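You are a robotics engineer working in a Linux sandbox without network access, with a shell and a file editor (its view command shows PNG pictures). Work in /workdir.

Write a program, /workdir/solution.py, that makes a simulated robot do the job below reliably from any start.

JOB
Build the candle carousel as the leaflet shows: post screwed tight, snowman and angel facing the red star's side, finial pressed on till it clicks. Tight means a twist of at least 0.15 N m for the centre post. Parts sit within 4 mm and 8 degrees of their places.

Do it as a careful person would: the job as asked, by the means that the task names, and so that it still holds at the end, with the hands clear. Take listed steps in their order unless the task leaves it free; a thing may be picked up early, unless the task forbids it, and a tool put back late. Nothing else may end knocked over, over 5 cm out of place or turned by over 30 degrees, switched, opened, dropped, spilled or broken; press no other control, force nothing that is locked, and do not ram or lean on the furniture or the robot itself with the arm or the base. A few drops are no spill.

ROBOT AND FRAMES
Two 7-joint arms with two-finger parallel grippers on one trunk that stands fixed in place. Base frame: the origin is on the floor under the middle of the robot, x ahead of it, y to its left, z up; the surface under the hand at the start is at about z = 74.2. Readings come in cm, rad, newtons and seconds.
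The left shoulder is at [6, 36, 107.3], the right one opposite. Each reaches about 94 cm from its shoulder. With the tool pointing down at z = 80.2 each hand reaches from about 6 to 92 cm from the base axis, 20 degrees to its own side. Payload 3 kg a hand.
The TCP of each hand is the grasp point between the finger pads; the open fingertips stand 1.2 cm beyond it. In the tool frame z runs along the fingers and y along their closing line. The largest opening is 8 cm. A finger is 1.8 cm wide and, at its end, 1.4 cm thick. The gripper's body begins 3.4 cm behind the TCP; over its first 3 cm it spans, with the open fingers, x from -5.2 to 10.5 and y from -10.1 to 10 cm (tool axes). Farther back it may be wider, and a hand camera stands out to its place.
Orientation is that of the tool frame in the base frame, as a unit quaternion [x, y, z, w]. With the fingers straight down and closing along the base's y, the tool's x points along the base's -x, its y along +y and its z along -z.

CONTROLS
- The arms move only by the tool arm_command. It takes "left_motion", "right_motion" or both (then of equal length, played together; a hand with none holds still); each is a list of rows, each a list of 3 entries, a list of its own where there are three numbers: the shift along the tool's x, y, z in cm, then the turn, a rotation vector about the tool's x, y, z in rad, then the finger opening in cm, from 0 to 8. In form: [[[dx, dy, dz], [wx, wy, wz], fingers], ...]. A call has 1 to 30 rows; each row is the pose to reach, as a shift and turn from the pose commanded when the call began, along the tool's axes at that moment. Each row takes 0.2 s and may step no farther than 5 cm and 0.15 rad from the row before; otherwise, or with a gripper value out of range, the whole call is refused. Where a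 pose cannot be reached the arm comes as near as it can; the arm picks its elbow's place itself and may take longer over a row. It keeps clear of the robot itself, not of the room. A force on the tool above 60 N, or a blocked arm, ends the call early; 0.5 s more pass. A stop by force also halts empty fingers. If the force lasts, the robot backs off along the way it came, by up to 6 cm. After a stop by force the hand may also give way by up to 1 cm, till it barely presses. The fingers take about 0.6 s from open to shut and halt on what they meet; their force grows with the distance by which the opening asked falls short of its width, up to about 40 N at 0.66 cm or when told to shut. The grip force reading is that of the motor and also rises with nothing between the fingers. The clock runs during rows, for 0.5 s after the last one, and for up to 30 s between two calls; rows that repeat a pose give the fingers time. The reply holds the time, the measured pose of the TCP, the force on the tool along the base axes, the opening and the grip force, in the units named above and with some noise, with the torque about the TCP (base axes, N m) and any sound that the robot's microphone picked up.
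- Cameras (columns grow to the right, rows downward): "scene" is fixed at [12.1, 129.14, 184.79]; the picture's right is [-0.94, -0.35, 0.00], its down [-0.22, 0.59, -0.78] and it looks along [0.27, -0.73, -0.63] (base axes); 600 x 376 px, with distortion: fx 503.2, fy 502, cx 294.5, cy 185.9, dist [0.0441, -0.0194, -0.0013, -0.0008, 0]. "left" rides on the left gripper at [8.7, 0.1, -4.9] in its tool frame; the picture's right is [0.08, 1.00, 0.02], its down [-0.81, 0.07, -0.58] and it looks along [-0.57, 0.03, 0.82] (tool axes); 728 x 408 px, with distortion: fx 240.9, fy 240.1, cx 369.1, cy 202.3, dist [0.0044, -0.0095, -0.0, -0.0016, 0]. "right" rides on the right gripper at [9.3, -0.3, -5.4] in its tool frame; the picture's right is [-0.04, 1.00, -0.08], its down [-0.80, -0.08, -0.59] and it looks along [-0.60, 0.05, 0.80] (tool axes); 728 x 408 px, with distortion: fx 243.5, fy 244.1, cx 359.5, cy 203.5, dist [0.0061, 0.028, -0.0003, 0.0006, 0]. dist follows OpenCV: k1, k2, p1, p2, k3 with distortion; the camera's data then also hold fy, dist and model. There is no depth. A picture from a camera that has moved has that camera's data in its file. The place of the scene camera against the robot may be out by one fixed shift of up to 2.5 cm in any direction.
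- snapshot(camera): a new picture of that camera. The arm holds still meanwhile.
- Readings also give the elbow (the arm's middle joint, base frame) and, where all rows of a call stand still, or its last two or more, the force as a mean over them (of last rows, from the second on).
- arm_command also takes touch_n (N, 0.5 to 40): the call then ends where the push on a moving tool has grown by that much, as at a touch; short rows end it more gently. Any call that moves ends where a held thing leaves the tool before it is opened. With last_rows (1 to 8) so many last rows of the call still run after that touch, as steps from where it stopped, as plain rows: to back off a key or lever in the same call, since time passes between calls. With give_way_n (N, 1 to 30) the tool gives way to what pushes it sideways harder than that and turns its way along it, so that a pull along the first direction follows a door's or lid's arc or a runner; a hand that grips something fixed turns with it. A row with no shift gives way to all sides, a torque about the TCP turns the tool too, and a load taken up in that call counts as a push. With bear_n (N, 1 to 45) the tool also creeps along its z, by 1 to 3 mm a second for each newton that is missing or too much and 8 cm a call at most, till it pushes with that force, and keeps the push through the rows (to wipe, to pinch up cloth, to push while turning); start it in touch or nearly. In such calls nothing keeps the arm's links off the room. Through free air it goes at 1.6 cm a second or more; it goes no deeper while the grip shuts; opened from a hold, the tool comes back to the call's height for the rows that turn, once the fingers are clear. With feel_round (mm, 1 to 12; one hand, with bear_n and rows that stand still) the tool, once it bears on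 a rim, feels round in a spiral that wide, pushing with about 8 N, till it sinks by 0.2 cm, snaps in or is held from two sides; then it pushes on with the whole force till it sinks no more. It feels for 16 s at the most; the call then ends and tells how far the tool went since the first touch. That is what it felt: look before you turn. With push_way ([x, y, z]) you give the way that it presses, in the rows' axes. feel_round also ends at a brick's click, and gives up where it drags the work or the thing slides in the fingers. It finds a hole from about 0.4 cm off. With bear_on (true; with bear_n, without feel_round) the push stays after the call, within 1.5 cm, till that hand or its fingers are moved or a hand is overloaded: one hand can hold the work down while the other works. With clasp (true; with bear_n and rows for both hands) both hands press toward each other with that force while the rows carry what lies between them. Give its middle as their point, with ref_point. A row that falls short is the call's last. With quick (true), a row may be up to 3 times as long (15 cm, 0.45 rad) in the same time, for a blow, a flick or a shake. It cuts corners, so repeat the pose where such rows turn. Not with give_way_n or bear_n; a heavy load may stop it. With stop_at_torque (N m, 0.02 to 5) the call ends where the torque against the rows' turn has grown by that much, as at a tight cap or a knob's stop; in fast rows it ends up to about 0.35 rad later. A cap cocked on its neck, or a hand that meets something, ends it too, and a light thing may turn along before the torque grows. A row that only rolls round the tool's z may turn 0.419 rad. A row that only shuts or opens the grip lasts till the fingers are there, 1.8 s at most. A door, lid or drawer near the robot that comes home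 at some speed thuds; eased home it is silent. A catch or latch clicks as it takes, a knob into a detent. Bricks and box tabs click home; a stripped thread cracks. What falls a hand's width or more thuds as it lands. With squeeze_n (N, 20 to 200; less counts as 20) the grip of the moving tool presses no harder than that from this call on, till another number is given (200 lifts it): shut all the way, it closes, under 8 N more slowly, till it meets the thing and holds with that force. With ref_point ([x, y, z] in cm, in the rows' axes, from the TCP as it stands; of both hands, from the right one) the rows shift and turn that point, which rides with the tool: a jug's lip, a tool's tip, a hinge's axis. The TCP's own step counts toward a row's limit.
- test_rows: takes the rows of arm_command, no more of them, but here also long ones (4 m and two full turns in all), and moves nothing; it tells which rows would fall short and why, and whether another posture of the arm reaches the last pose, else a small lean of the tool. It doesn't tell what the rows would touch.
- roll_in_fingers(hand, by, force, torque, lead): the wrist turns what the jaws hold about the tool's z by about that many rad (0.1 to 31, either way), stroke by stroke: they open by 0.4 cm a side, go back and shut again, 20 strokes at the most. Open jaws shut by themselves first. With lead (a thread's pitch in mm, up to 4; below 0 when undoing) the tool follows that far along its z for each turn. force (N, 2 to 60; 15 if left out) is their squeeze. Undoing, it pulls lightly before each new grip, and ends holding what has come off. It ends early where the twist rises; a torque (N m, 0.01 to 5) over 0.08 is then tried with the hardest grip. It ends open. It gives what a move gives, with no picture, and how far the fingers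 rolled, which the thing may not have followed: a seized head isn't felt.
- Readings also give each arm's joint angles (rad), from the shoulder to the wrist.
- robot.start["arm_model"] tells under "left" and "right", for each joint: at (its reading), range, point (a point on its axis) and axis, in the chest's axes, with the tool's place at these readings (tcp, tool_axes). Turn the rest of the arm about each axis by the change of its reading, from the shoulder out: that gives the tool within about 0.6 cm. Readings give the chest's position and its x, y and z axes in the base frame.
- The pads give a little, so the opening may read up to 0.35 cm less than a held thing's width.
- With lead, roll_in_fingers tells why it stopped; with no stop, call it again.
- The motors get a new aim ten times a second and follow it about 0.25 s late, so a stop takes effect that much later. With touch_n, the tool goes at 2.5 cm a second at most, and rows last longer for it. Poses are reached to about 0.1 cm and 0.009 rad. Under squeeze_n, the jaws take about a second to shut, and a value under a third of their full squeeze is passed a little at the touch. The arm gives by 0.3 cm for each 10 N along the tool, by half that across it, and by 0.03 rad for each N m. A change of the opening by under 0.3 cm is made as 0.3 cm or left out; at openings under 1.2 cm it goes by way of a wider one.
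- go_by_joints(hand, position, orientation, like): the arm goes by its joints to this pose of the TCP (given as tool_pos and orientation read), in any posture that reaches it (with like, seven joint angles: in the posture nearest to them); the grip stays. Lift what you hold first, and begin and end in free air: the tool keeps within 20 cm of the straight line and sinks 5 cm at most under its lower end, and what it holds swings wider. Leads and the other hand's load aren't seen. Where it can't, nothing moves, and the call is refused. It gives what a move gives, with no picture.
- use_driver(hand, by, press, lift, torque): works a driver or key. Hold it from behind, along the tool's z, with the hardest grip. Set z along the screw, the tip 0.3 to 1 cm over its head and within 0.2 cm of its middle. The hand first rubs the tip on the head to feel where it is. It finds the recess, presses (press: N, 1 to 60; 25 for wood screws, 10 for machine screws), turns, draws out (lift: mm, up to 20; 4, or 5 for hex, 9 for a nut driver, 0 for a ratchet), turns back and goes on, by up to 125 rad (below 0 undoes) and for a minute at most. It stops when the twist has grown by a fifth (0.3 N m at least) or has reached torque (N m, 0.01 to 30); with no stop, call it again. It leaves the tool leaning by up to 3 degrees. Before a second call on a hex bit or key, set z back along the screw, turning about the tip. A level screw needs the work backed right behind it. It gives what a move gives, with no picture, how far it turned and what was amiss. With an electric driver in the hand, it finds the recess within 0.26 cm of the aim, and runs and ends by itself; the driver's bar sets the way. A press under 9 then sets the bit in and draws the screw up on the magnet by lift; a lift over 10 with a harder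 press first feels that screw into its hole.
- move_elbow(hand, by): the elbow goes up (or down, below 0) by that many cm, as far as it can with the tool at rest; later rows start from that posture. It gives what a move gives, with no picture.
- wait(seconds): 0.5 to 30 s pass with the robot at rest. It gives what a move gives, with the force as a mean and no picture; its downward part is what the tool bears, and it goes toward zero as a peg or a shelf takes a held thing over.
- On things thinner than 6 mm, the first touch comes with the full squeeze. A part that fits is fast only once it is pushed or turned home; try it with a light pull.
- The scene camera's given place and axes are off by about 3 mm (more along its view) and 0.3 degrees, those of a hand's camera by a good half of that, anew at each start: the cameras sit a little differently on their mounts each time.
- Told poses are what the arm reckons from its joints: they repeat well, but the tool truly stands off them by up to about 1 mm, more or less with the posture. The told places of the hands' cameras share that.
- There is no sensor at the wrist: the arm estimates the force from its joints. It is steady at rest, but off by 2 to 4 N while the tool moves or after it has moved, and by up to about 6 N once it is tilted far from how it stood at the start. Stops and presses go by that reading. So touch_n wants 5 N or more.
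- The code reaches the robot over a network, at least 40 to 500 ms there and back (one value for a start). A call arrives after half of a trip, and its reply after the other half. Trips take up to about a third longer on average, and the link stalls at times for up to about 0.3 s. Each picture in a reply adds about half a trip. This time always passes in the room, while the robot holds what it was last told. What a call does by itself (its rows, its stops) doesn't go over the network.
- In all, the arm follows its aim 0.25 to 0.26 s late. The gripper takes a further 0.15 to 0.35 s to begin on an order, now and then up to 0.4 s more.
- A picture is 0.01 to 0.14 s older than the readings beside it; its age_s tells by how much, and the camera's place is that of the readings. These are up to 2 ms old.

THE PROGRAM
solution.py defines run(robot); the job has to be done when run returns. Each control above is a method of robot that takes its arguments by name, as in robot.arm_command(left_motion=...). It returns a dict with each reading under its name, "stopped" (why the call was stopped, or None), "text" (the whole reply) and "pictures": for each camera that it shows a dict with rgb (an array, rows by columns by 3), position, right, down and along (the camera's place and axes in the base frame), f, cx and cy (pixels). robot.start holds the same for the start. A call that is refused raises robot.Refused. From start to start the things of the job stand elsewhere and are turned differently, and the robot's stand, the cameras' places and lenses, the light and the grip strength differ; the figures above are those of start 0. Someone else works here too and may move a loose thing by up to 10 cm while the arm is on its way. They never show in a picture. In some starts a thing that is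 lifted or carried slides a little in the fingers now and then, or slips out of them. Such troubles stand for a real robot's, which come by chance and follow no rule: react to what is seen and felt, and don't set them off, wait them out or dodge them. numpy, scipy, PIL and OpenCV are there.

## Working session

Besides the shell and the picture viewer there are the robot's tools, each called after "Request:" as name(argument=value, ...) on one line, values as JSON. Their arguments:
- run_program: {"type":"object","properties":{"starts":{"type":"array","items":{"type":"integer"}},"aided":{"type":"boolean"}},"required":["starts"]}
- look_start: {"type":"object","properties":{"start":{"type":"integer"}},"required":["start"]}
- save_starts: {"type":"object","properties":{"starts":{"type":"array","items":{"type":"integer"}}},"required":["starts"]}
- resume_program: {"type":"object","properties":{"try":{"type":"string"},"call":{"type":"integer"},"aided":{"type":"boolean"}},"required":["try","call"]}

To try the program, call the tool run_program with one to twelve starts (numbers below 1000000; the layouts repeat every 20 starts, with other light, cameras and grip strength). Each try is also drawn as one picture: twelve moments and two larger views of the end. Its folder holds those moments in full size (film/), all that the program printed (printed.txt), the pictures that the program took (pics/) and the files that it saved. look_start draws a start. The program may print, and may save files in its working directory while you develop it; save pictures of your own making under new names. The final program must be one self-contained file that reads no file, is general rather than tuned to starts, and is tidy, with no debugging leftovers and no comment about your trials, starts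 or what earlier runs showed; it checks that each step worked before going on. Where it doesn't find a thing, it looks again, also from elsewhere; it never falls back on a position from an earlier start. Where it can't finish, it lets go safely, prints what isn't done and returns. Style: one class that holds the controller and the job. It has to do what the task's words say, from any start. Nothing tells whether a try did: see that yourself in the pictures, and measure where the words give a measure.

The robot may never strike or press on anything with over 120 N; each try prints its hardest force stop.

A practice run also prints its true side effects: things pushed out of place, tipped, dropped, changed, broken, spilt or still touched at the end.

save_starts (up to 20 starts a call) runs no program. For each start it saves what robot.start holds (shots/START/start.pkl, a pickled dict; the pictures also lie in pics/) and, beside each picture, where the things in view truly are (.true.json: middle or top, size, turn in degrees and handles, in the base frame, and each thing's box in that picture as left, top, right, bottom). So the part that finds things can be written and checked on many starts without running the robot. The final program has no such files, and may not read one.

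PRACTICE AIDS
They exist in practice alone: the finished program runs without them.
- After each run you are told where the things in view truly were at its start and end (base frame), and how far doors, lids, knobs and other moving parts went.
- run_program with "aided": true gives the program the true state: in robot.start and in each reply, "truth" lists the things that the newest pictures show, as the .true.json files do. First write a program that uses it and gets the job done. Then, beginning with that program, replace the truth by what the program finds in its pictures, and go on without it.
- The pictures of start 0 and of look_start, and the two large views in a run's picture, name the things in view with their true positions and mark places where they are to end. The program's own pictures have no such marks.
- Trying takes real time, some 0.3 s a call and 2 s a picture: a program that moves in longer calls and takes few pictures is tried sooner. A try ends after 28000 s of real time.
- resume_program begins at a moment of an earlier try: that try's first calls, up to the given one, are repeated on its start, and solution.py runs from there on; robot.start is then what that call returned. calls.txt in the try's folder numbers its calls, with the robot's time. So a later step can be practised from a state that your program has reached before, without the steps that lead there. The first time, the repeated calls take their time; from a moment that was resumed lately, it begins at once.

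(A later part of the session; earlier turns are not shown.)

View /tmp/c.png

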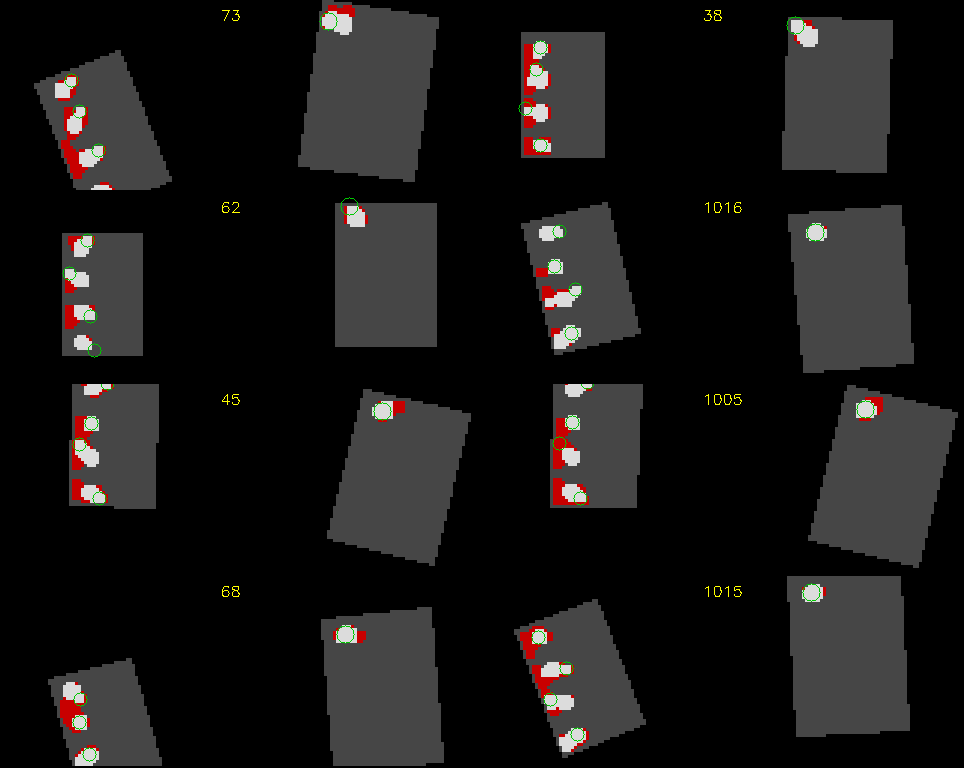

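```bash
cd /workdir && ls src dev && wc -l src/*.py && cat dev/build.py && cat dev/scen2.py && cat dev/blob.py
```

```text
dev:
a20.py
a26.py
a31.py
a36.py
blob.py
build.py
cache
cam.py
crops.py
data.py
deck.py
ed.py
fb.py
fin2.py
fin3.py
final_027.py
final_check.py
hooks.py
kin.py
labels.py
lastpics.py
lg.sh
lib0.py
lib1.py
lib2.py
mock.py
mock2.py
mock3.py
mont.py
pr.sh
reg.py
replay.py
scen.py
scen2.py
seats.py
sl.py
sum.py
t.py
tb.py
tclose.py
tface.py
tfin.py
track.py
tsurvey.py

src:
00_head.py
10_shapes.py
15_arm.py
20_vision.py
30_builder.py
    12 src/00_head.py
   229 src/10_shapes.py
   155 src/15_arm.py
   523 src/20_vision.py
   935 src/30_builder.py
  1854 total
import sys,glob
text=''.join(open(f).read() for f in sorted(glob.glob('/workdir/src/*.py')))
if 'final' in sys.argv:
    text=''.join(l for l in text.splitlines(True) if not l.rstrip().endswith('# DEV'))
    while '\n\n\n\n' in text: text=text.replace('\n\n\n\n','\n\n\n')
else:
    text+=open('/workdir/dev/hooks.py').read()
    for a in sys.argv[1:]: text+=open(a).read()
open('/workdir/solution.py','w').write(text)
compile(text,'solution.py','exec'); print(len(text.splitlines()),'lines')


def dev_run(robot):
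    DEV.file, DEV.calls, DEV.t0 = None, 0, time.time()
    bot = CarouselBuilder.__new__(CarouselBuilder)
    vars(bot).update(pickle.loads(__import__("zlib").decompress(__import__("base64").b64decode(BLOB))))
    bot.robot, bot.state, bot.holds, bot.tried = robot, robot.start, {}, []
    bot.relief = np.where(np.abs(bot.relief - bot.table - 2.45) < .3, bot.relief + .5, bot.relief)
    try:
        for step, r in ((STEPS[9], 11.9),):
            bot.assemble(STEPS[:STEPS.index(step)])
            part = bot.locate(bot.seat(step))
            if stands(part):
                starts = bot.both_ratings(part, part)
                plans = [(rest, bot.best_plan(part, starts, bot.both_ratings(rest, part))) for rest in bot.rests(inclined(part, 1.57))[1:]]
                bot.carry(part, *max([p for p in plans if p[1]], key=lambda p: p[1].score))
                part = bot.locate(bot.seat(step))
            best, starts = None, bot.both_ratings(part, part)
            for yaw in np.arange(0, 6.3, 0.5):
                goal = resting(step[0], bot.base.foot + spun(yaw) @ (0, r * part.scale, 0), spun(yaw) @ turn([0, LYING[step[0]][0], 0]), part.scale, False)
                plan = bot.best_plan(part, starts, bot.both_ratings(goal, part, -0.4))
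                if plan and (not best or plan.score > best[1].score):
                    best = goal, plan
            bot.carry(part, *best)
            log(bot, "PLACED")
        bot.assemble(STEPS)
        print('due', bot.due())
    except Exception:
        print(traceback.format_exc()[-900:])
    log_stage(bot)
import sys,zlib,base64
open('/tmp/blob.py','w').write('\nBLOB=%r\n'%base64.b64encode(zlib.compress(open(sys.argv[1],'rb').read())))
```

```bash
cd /workdir && cat src/00_head.py src/10_shapes.py src/15_arm.py
```

```text
"""Builds the candle carousel. Lengths are in cm; the parts' drawings are for a base 20 cm across."""
import itertools
from types import SimpleNamespace

import cv2
import numpy as np
from scipy import ndimage
from scipy.spatial.transform import Rotation

UP = np.array([0.0, 0.0, 1.0])
DOWN = np.diag([-1.0, 1.0, -1.0])
SIDE, OTHER = {"left": 1, "right": -1}, {"left": "right", "right": "left"}

# Turned bodies, foot first, piece by piece: colour and (height, radius) points.
PROFILES = {
    "base": [("wood", [(0, 10), (0.65, 10)]), ("red", [(0.65, 10.02), (1.65, 10.02)]),
             ("wood", [(1.65, 10), (2.1, 10), (2.3, 9.8)]), ("brass", [(2.3, 1.3), (2.75, 1.3)]),
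             ("brass", [(2.75, 0.38), (3.9, 0.38)])],
    "post": [("wood", [(0, 0.9), (9.4, 0.9)]), ("red", [(9.4, 0.9), (9.9, 1.3), (13.1, 1.3), (13.6, 0.9)]),
             ("brass", [(13.6, 0.9), (14.9, 0.9)]), ("brass", [(14.9, 0.25), (19, 0.25)])],
    "tree": [("green", [(0, 1.35), (1.1, 1.35)]), ("green", [(1.1, 1.6), (2.4, 1.6), (3.4, 1.0)]),
             ("green", [(3.45, 1.27), (4.3, 1.27), (5.3, 0.6)]), ("green", [(5.35, 0.85), (7, 0.05)])],
    "angel": [("blue", [(0, 1.3), (1.5, 1.3), (2.7, 1.25), (3.8, 1.0), (4.5, 0.65)]),
              ("wood", [(4.5, 0.6), (5.0, 0.9), (5.6, 0.9), (5.9, 0.7)]), ("brass", [(5.9, 0.75), (6.2, 0.75)])],
    "snowman": [("white", [(0, 1.3), (1, 1.3), (1.8, 1.55), (2.7, 1.55), (3.5, 0.9)]),
                ("red", [(3.5, 0.9), (3.85, 0.9)]), ("white", [(3.85, 0.8), (4.2, 1.05), (5.1, 1.05), (5.4, 0.8)]),
                ("black", [(5.4, 1.13), (5.6, 1.13)]), ("black", [(5.6, 0.73), (6.6, 0.73)])],
    "candle": [("red", [(0, 0.7), (6.4, 0.7), (7, 0.25)])],
    "fan": [("wood", [(0, 1.6), (0.9, 1.6)]), ("red", [(0.9, 1.05), (2.8, 1.05)])],
    "finial": [("brass", [(0, 0.8), (1.3, 0.8)]), ("brass", [(1.3, 0.85), (1.6, 1.03), (1.9, 1.03), (3.4, 0.05)])],
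}
DECK = 2.3
PEGS = {"tree": (0, 5.2), "angel": (4.73, -1.15), "snowman": (-4.73, -1.15)}
PEG_TOP, STUD_TOP, CUP_TOP, BOSS_TOP = 3.5, 3.9, 3.8, 2.75
CUPS = [(5.8, 5.8), (-5.8, 5.8), (-5.8, -5.8), (5.8, -5.8)]
STAR = (0, -7.0)
WING = [(0, 4.3), (1.85, 5.1), (1.28, 3.0), (0.6, 3.0)]
WING_Y, WING_HALF = 1.06, 0.11
FACE = [(0, -1.15, 4.6), (0, -1.25, 4.6), (0, -1.35, 4.6), (0, -1.58, 2.05), (0, -1.57, 2.75), (0.35, -1.02, 4.9), (-0.35, -1.02, 4.9)]
COLOURS = ["red", "green", "blue", "white", "black", "brass", "wood", "board"]
# First guesses for board, deck and table: log brightness against the table, log red over green, log yellow over blue.
PALETTE = np.array([(-0.5, 0.04, 0.09), (-0.1, 0.3, 0.62), (0, 0.26, 0.46)])
# The colour by which a part is first spotted, and its height on the part.
KEYS = {"post": ("red", 11.5), "tree": ("green", 2.8), "angel": ("blue", 2.0), "snowman": ("white", 2.2),
        "candle": ("red", 3.4), "fan": ("red", 1.9), "finial": ("brass", 1.4)}
# How much of its paint a good picture shows of a part whose colours are hard to tell from the room's.
FULL_PAINT = {"base": 0.35, "angel": 0.3, "snowman": 0.25, "finial": 0.4}
LEAST_MATCH, SURE_MATCH, LEAST_BASE_MATCH = 0.33, 0.43, 0.22
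# The angles from upright at which each part can lie on a flat top.
LYING = {"post": [1.54], "tree": [1.72], "angel": [1.62], "snowman": [1.71], "candle": [1.57], "fan": [], "finial": [1.47, 2.18]}


def unit(v):
    return v / np.maximum(np.linalg.norm(v, axis=-1, keepdims=True), 1e-9)


def turn(vector):
    return Rotation.from_rotvec(vector).as_matrix()


def spun(angle):
    return turn(np.multiply.outer(angle, UP))


def wrapped(angle):
    return (angle + np.pi) % (2 * np.pi) - np.pi


def heading(v):
    return np.arctan2(v[..., 1], v[..., 0])


def swing(a, b):
    """The shortest rotation that takes direction a to direction b."""
    normal = np.cross(a, b)
    return turn(unit(normal) * np.arctan2(np.linalg.norm(normal, axis=-1), np.sum(a * b, -1))[..., None])


def rays(count, shift=0.0):
    a = (np.arange(count) + shift) * 2 * np.pi / count
    return np.stack([np.cos(a), np.sin(a), 0 * a], 1)


def lathe(colour, profile, around=24, step=0.25):
    """Skin samples of a turned piece, as rows of place, normal and colour."""
    rows = []
    for (z0, r0), (z1, r1) in zip(profile, profile[1:]):
        length = np.hypot(z1 - z0, r1 - r0)
        count = max(1, round(length / step))
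        for f in (np.arange(count) + 0.5) / count:
            out = rays(around, 0.618 * len(rows))
            place = out * (r0 + f * (r1 - r0)) + UP * (z0 + f * (z1 - z0))
            normal = (out * (z1 - z0) - UP * (r1 - r0)) / length
            rows.append(np.c_[place, normal, np.full(around, COLOURS.index(colour))])
    return np.vstack(rows)


def patch(colour, places, normal):
    return np.array([[*place, *normal, COLOURS.index(colour)] for place in places], float)


def ring(colour, z, r):
    """Samples of a round edge, as rows of place, tangent and the colour that ends there."""
    out = rays(int(22 * r ** 0.7))
    return np.c_[out * r + UP * z, np.cross(UP, out), np.full(len(out), COLOURS.index(colour))]


def seam(colour, corners, step=0.2):
    rows = []
    for a, b in zip(np.array(corners, float), np.array(corners, float)[1:]):
        count = max(2, round(np.linalg.norm(b - a) / step))
        rows += [np.r_[a + (b - a) * k / count, unit(b - a), COLOURS.index(colour)] for k in range(1, count)]
    return np.array(rows)


def put(rows, place, rot=np.eye(3)):
    return np.c_[rows[:, :3] @ rot.T + place, rows[:, 3:6] @ rot.T, rows[:, 6:]]


def drawing(kind):
    """A part's model: the skin and edges of its turned body, and those of the marks that tell its facing."""
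    pieces = PROFILES[kind]
    around, step = {"base": (48, 0.5), "post": (28, 0.4)}.get(kind, (28, 0.2))
    skin = [lathe(colour, points, around, step) for colour, points in pieces]
    ends = {p: colour for colour, points in sorted(pieces, key=lambda piece: -COLOURS.index(piece[0]))
            for p in (points[0], points[-1])}
    edges = [ring(colour, z, r) for (z, r), colour in ends.items() if r > 0.2]
    marks, lines = [np.zeros((0, 7))], [np.zeros((0, 7))]
    if kind == "base":
        for name, peg in PEGS.items():
            marks.append(patch(PROFILES[name][0][0], np.r_[rays(8) * 0.9, rays(12) * 1.25] + (*peg, DECK), UP))
            lines.append(put(ring(PROFILES[name][0][0], DECK, 1.6), (*peg, 0)))
        for cup in CUPS:
            lines += [put(ring("brass", z, r), (*cup, 0)) for z, r in ((CUP_TOP, 1.17), (DECK, 1.17))]
            marks.append(put(lathe("brass", [(DECK, 1.17), (CUP_TOP, 1.17)], step=0.4), (*cup, 0)))
        star = rays(10, 2.5) * np.tile([1.6, 0.66], 5)[:, None]
        marks.append(patch("red", np.r_[star * 0.3, star * 0.6] + (*STAR, DECK), UP))
        lines.append(seam("red", np.r_[star, star[:1]] + (*STAR, DECK), 0.3))
    if kind == "angel":
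        for sign, face in itertools.product((1, -1), (1, -1)):
            spots = [(0.3, 3.6), (0.4, 4.1), (0.8, 3.3), (0.8, 3.8), (0.9, 4.4), (1.1, 3.2), (1.25, 3.7), (1.4, 4.2), (1.6, 4.8)]
            marks.append(patch("brass", [(sign * x, WING_Y + WING_HALF * face, z) for x, z in spots], (0, face, 0)))
        lines += [seam("brass", [(sign * x, WING_Y, z) for x, z in WING]) for sign in (1, -1)]
    if kind == "snowman":
        marks.append(put(lathe("red", [(1.05, 0.17), (1.55, 0.02)], 12, 0.08), UP * 4.6, turn([np.pi / 2, 0, 0])))
    z, r = np.array([p for _, points in pieces for p in points], float).T
    plain = COLOURS.index("brass" if kind == "base" else "wood")
    painted = [rows for rows in (marks[1:] if kind == "base" else skin) if rows[0, 6] != plain]
    paint = [rows[(np.arange(90 // len(painted)) * 0.618 % 1 * len(rows)).astype(int)] for rows in painted]
    return SimpleNamespace(paint=np.vstack(paint), skin=np.vstack(skin), edges=np.vstack(edges), marks=np.vstack(marks),
                           lines=np.vstack(lines), z=z + 1e-6 * np.arange(len(z)), r=r, height=z[-1])


MODELS = {kind: drawing(kind) for kind in PROFILES}


def thing_at(kind, foot, rot, scale, faced=False):
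    """A part in the room; faced says that its turn about its own axis is known."""
    return SimpleNamespace(kind=kind, foot=np.array(foot, float), rot=rot, scale=scale, faced=faced or kind == "base")


def on(thing, points):
    return np.asarray(points, float) * thing.scale @ thing.rot.T + thing.foot


def balls_of(thing, step=0.7):
    """Balls (x, y, z, radius) that fill a part."""
    model = MODELS[thing.kind]
    z = np.linspace(0.5, model.height - 0.4, round(model.height / step))
    rows = np.c_[np.outer(z, UP), np.interp(z, model.z, model.r)]
    if thing.kind == "base":
        rows = np.array([(*cup, CUP_TOP - 0.7, 1.35) for cup in CUPS] + [(0, 0, BOSS_TOP - 0.6, 1.4)]
                        + [(*peg, PEG_TOP - 0.3, 0.4) for peg in PEGS.values()] + [(0, 0, STUD_TOP - 0.3, 0.45)])
    if thing.kind == "fan":
        blades = np.vstack([rays(round(5 * r)) * r for r in (7.3, 6.0, 4.6, 3.0)]) + 0.6 * UP
        rows = np.r_[rows, np.c_[blades, np.full(len(blades), 0.95)]]
    if thing.kind == "angel":
        tips = np.array([(x * sign, WING_Y, z) for x, z in ((1.45, 4.6), (1.0, 3.5)) for sign in (1, -1)])
        rows = np.r_[rows, np.c_[tips, np.full(4, 0.65)] if thing.faced else [(0, 0, 4.5, 2.15)]]
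    return np.c_[on(thing, rows[:, :3]), rows[:, 3] * thing.scale]


def bulk_of(thing):
    """Balls for all that a carried thing may touch with; the base's plate is otherwise part of the ground."""
    plate = np.r_[rays(36) * 8.9, rays(18) * 5.5, rays(6) * 2] + DECK / 2 * UP
    extra = np.c_[on(thing, plate), np.full(len(plate), 1.2 * thing.scale)]
    return np.r_[balls_of(thing), extra[:len(plate) * (thing.kind == "base")]]


def all_balls(things):
    return np.vstack([np.zeros((0, 4))] + [balls_of(thing) for thing in things])


def screens(things):
    """Balls for what these things hide from a camera."""
    return all_balls([thing for thing in things if thing.kind != "base"])


def ball_gaps(points, balls):
    return (np.linalg.norm(points[..., None, :] - balls[:, :3], axis=-1) - balls[:, 3]).min(-1, initial=99)


def middle_of(thing):
    return on(thing, UP * MODELS[thing.kind].height / 2)


def stands(thing):
    return thing.rot[2, 2] > 0.95


def moved(thing, place, rot):
    return thing_at(thing.kind, rot @ thing.foot + place, rot @ thing.rot, thing.scale, thing.faced)


def levelled(thing):
    """The same pose of a round part, with its y axis level."""
    axis = thing.rot[:, 2]
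    rot = spun(heading(axis)) @ turn([0, np.arccos(axis[2].clip(-1, 1)), 0])
    return SimpleNamespace(**{**vars(thing), "rot": rot})


def inclined(thing, tilt):
    """A round part turned about its middle till its axis is at this angle from upright."""
    rot = spun(heading(thing.rot[:, 2])) @ turn([0, tilt, 0])
    return thing_at(thing.kind, middle_of(thing) - rot[:, 2] * MODELS[thing.kind].height * thing.scale / 2, rot, thing.scale)


def resting(kind, spot, rot, scale, faced):
    """A part in this attitude, with its lowest point level with the spot and its middle above it."""
    thing = thing_at(kind, (0, 0, 0), rot, scale, faced)
    lowest = on(thing, np.r_[MODELS[kind].skin, MODELS[kind].edges][:, :3])[:, 2].min()
    return moved(thing, spot - (*middle_of(thing)[:2], lowest), np.eye(3))


def apart(a, b):
    return np.linalg.norm(middle_of(a) - middle_of(b))


def overlaps(thing, others):
    """Whether a thing would be mostly inside the others."""
    return np.median(ball_gaps(balls_of(thing)[:, :3], all_balls([other for other in others if other.kind != "fan"]))) < 0.42


def hand_boxes(opening, lens):
    """The hand as boxes in the tool frame (low corner, high corner); the first six are the fingers."""
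    w, (x, y, z) = opening / 2, lens
    finger = [((-0.9, w, -0.6), (0.9, w + 1.45, 1.2)), ((-1.0, w + 0.25, -1.8), (1.0, w + 2.1, -0.6)),
              ((-1.05, w + 0.6, -3.4), (1.05, w + 2.7, -1.8))]
    mirrored = [((a[0], -b[1], a[2]), (b[0], -a[1], b[2])) for a, b in finger]
    body = [((-2.3, -10.3, -7), (2.3, 10.3, -3.4)), ((-3.2, -10.3, -11), (3.2, 10.3, -7)),
            ((-5.3, -1.9, -8.3), (0, 1.9, -4.2)), ((x - 1.7, y - 1.9, z - 3.3), (x + 2.5, y + 1.9, z + 0.8)),
            ((2, -1.3, -10.4), (x, 1.3, -6)), ((-4.6, -9.6, -16), (4.6, 9.6, -10.7))]
    return np.array(finger + mirrored + body)


def box_points(boxes, counts=(2, 2, 2)):
    shares = np.array(list(itertools.product(*(np.linspace(0, 1, count) for count in counts))))
    return boxes[:, :1] + (boxes[:, 1:] - boxes[:, :1]) * shares


def box_gaps(points, boxes):
    """The distance from each point to the nearest box, below zero inside."""
    best = np.full(points.shape[:-1], np.inf, np.float32)
    xyz = np.ascontiguousarray(np.moveaxis(points, -1, 0), np.float32)
    for low, high in boxes.astype(np.float32):
        x, y, z = (np.abs(xyz[k] - (low[k] + high[k]) / 2) - (high[k] - low[k]) / 2 for k in range(3))
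        outside = np.sqrt(np.maximum(x, 0) ** 2 + np.maximum(y, 0) ** 2 + np.maximum(z, 0) ** 2)
        best = np.minimum(best, outside + np.minimum(np.maximum(np.maximum(x, y), z), 0))
    return best


def new_arm(start, hand):
    model, chest, origin = start["arm_model"][hand], np.array(start["chest axes"]), np.array(start["chest position"])
    return SimpleNamespace(side=SIDE[hand], at=np.array(model["at"]), limits=np.array(model["range"]).T,
                           points=model["point"] @ chest + origin, axes=unit(model["axis"] @ chest),
                           tcp=model["tcp"] @ chest + origin, rot=(model["tool_axes"] @ chest).T)


def forward(arm, angles):
    """For rows of joint angles: the tool's places and rotations, and the joints' places and axes."""
    rot, shift = np.tile(np.eye(3), (len(angles), 1, 1)), np.zeros((len(angles), 3))
    points, axes = [], []
    for point, axis, change in zip(arm.points, arm.axes, (angles - arm.at).T):
        points.append(rot @ point + shift)
        axes.append(rot @ axis)
        rot = rot @ turn(np.outer(change, axis))
        shift = points[-1] - rot @ point
    return rot @ arm.tcp + shift, rot @ arm.rot, np.stack(points, 1), np.stack(axes, 1)


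def postures(arm, places, rots, near=None):
    """Elbow-up joint angles for these tool poses, and their room to the joint limits (below zero: out of reach)."""
    azimuth = heading(places - 20.7 * rots[:, :, 2] - arm.points[0])
    twist = np.arctan2(-rots[:, 1, 0] - rots[:, 0, 1], rots[:, 1, 1] - rots[:, 0, 0])
    angles = np.tile([0, 0.2, 0, 2.0, 0, 0.9, 0], (len(places), 1))
    angles[:, 0] = -arm.side * azimuth
    angles[:, 6] = wrapped(arm.side * (twist - azimuth) + np.pi / 4) - np.pi / 4
    angles, (low, high) = angles if near is None else near, arm.limits
    for remaining in range(40, 0, -1):
        place, rot, points, axes = forward(arm, angles)
        slope = np.concatenate([np.cross(axes, place[:, None] - points) / 30, axes], 2)
        error = np.c_[(places - place) / 30, Rotation.from_matrix(rots @ rot.transpose(0, 2, 1)).as_rotvec()]
        wish = 0.8 * ((low + 0.5 - angles).clip(0) - (angles - high + 0.5).clip(0)) - angles * [0, 0, 0.25, 0, 0.03, 0, 0]
        wish *= remaining > 6
        rest = error - np.einsum("nj,njk->nk", wish, slope)
        step = wish + (slope @ np.linalg.solve(slope.transpose(0, 2, 1) @ slope + 1e-3 * np.eye(6), rest[..., None]))[..., 0]
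        angles = angles + step / np.maximum(1, np.abs(step).max(1, keepdims=True) / 0.3)
        angles[:, 3] = angles[:, 3].clip(0.6)
    room = np.minimum(np.minimum(angles - low, high - angles).min(1), np.minimum((angles[:, 3] - 0.58) / 2, 0.8 - np.abs(angles[:, 2])))
    return angles, np.where(np.linalg.norm(error, axis=1) < 0.003, room, -1)


def link_balls(arm, angles):
    """Balls (x, y, z, radius) round the wrist, forearm and elbow, for rows of joint angles."""
    place, rot, points, axes = forward(arm, angles)
    wrist, elbow, back = points[:, 5], points[:, 3], -rot[:, :, 2]
    forearm, sideways = axes[:, 4] * arm.side, axes[:, 5]
    balls = [(place + 19 * back, 5.2), (place + 24 * back, 5.2), ((wrist + points[:, 6]) / 2, 6), (wrist, 6.3)]
    balls += [(wrist + along * forearm + aside * sideways, 6) for along in (0, 7, 14) for aside in (-6, 6)]
    balls += [(wrist + 21 * forearm, 7.5), (wrist + 29 * forearm, 7.5), (elbow, 11)]
    return np.stack([np.c_[centre, np.full(len(angles), radius)] for centre, radius in balls], 1)


def hand_gaps(places, rots, openings, lens, balls, ground):
    """For rows of tool poses: how far the fingers, and the rest of the hand, keep from the balls and the ground."""
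    boxes, half = hand_boxes(0, lens), np.broadcast_to(openings, len(places))[:, None] / 2
    near = (balls[:, :3] > places.min(0) - 24).all(1) & (balls[:, :3] < places.max(0) + 24).all(1)
    local, radii = (balls[near, :3] - places[:, None]) @ rots, balls[near, 3]
    body = (box_gaps(local, boxes[6:]) - radii).min(1, initial=9)
    local[..., 1] = np.abs(local[..., 1]) - half
    fingers = (box_gaps(local, boxes[:3]) - radii).min(1, initial=9)

    def height(points):
        points = points @ rots.transpose(0, 2, 1) + places[:, None]
        return (points[..., 2] - ground(points)).min(1)

    tips = box_points(boxes[:6], (3, 3, 2)).reshape(-1, 3)
    tips = tips + half[..., None] * np.sign(tips[:, 1:2] + np.repeat([1e-6, -1e-6], len(tips) // 2)[:, None]) * (0, 1, 0)
    return np.minimum(fingers, height(tips)), np.minimum(body, height(box_points(boxes[6:], (2, 6, 2)).reshape(-1, 3)))


def link_gaps(arm, angles, balls, ground):
    """For rows of joint angles: how far the arm keeps from the balls and the ground."""
    gaps = [np.minimum(ball_gaps(link[:, :3], balls), link[:, 2] - ground(link[:, :3])) - link[:, 3]
            for link in link_balls(arm, angles).transpose(1, 0, 2)]
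    return np.min(gaps, 0)


# Where a part can be held, as (height, radius); the best place first.
GRIPS = {"base": [(3.6, 0.38)], "post": [(17.0, 0.25), (11.5, 1.3), (7.5, 0.9)], "tree": [(3.9, 1.27), (1.75, 1.6)],
         "angel": [(2.1, 1.28), (1.3, 1.3), (5.3, 0.9)], "snowman": [(2.25, 1.55), (4.7, 1.09), (6.3, 0.73)],
         "candle": [(4.2, 0.7), (5.4, 0.7), (2.8, 0.7)], "fan": [(2.3, 1.05)], "finial": [(1.75, 1.03)]}
# Where on the pads that place may lie, in the tool frame.
PAD_SPOTS = np.array([(0, 0, 0), (0, 0, 0.65), (0.45, 0, 0.5), (-0.45, 0, 0.5), (0.5, 0, 0.8), (-0.5, 0, 0.8)])
LEANS = np.radians([0] + [sign * lean for lean in (15, 25, 35, 42, 50, 60, 70, 80, 90, 105, 125) for sign in (1, -1)])
SPINS = spun(np.radians(np.arange(0, 360, 15)))
# The tool's attitudes to a part, and their costs: leaning, with the pads on its sides; then with the pads on its ends.
ATTITUDES = SPINS @ turn(np.r_[np.outer(LEANS, (0, -1, 0)), np.outer((1, -1), (np.pi / 2, 0, 0))])[:, None] @ DOWN
ATTITUDE_COSTS = np.r_[0.3 * np.abs(LEANS) + 3 * (-0.6 - LEANS).clip(0), 1.3, 1.3][:, None]
ENDWISE = np.abs(ATTITUDES[..., 2, 1]) > 0.5


def pad_places(places, rots, widths):
    return places[..., None, :] + np.multiply.outer(widths, (0.5, -0.5))[..., None] * rots[..., None, :, 1]


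def holds_of(kind, scale, lens):
    """All ways to hold a part, as tool poses in its frame, by place, by attitude and by spin about its axis."""
    model, part = MODELS[kind], thing_at(kind, (0, 0, 0), np.eye(3), scale, True)
    points = np.r_[model.skin[::3], model.edges, model.marks, model.lines][:, :3] * scale
    if kind == "fan":
        points = np.r_[points, [ball[:3] + ball[3] * UP for ball in balls_of(part) if ball[:2].any()]]
    if kind == "angel":
        points = np.r_[points, on(part, model.lines[:, :3] + (0, WING_HALF + 0.08, 0))]
    ways = list(itertools.product(enumerate(GRIPS[kind]), PAD_SPOTS))
    shape, spins = (len(ways), *ENDWISE.shape), slice(None if kind in ("angel", "snowman") else 1)
    holds = SimpleNamespace(places=np.zeros((*shape, 3)), width=np.zeros(shape), opening=np.zeros(shape), merit=np.zeros(shape))
    for k, ((rank, grip), spot) in enumerate(ways):
        height, radius = (scale * np.where(ENDWISE, model.height / 2, size) for size in grip)
        holds.places[k], holds.width[k] = height[..., None] * UP - ATTITUDES @ spot, 2 * radius
        local, boxes = (points - holds.places[k, :, spins, None]) @ ATTITUDES[:, spins], hand_boxes(0, lens)
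        fits = (box_gaps(local, boxes[6:]).min(-1) > 0.3) & (radius < 3.8) & ~(ENDWISE & (rank > 0))
        local[..., 1] = np.abs(local[..., 1]) - radius[:, spins, None]
        fits &= box_gaps(local, boxes[:3] + [(-0.18, 0, 0), (0.18, 0, 0.22)]).min(-1) > -0.06
        between = (np.abs(local[..., 0]) < 1.25) & (local[..., 2] < 1.3)
        holds.opening[k] = np.minimum(2 * (radius + (local[..., 1] * between).max(-1).clip(0)) + 1.2, 8)
        holds.merit[k] = np.where(fits, -0.3 * rank - (0.4 + ENDWISE) * (spot @ spot) - ATTITUDE_COSTS, -np.inf)
    return holds


def stances():
    """In the form of holds, the ways to stand shut fingers just over a spot, for a push along its x axis."""
    offsets, slant = np.array([0, 0.6, -0.6, 1.1, -1.1])[:, None, None], np.abs(ATTITUDES[..., 2, 0])
    places = offsets[..., None] * (0, 1, 0) + (0.3 + 0.9 * slant)[..., None] * UP - 1.2 * ATTITUDES[..., 2]
    merit = np.where(ATTITUDES[..., 2, 2] < -0.6, -np.abs(offsets) - slant, -np.inf)
    return SimpleNamespace(places=places, width=np.zeros(merit.shape), opening=np.zeros(merit.shape), merit=merit)
```

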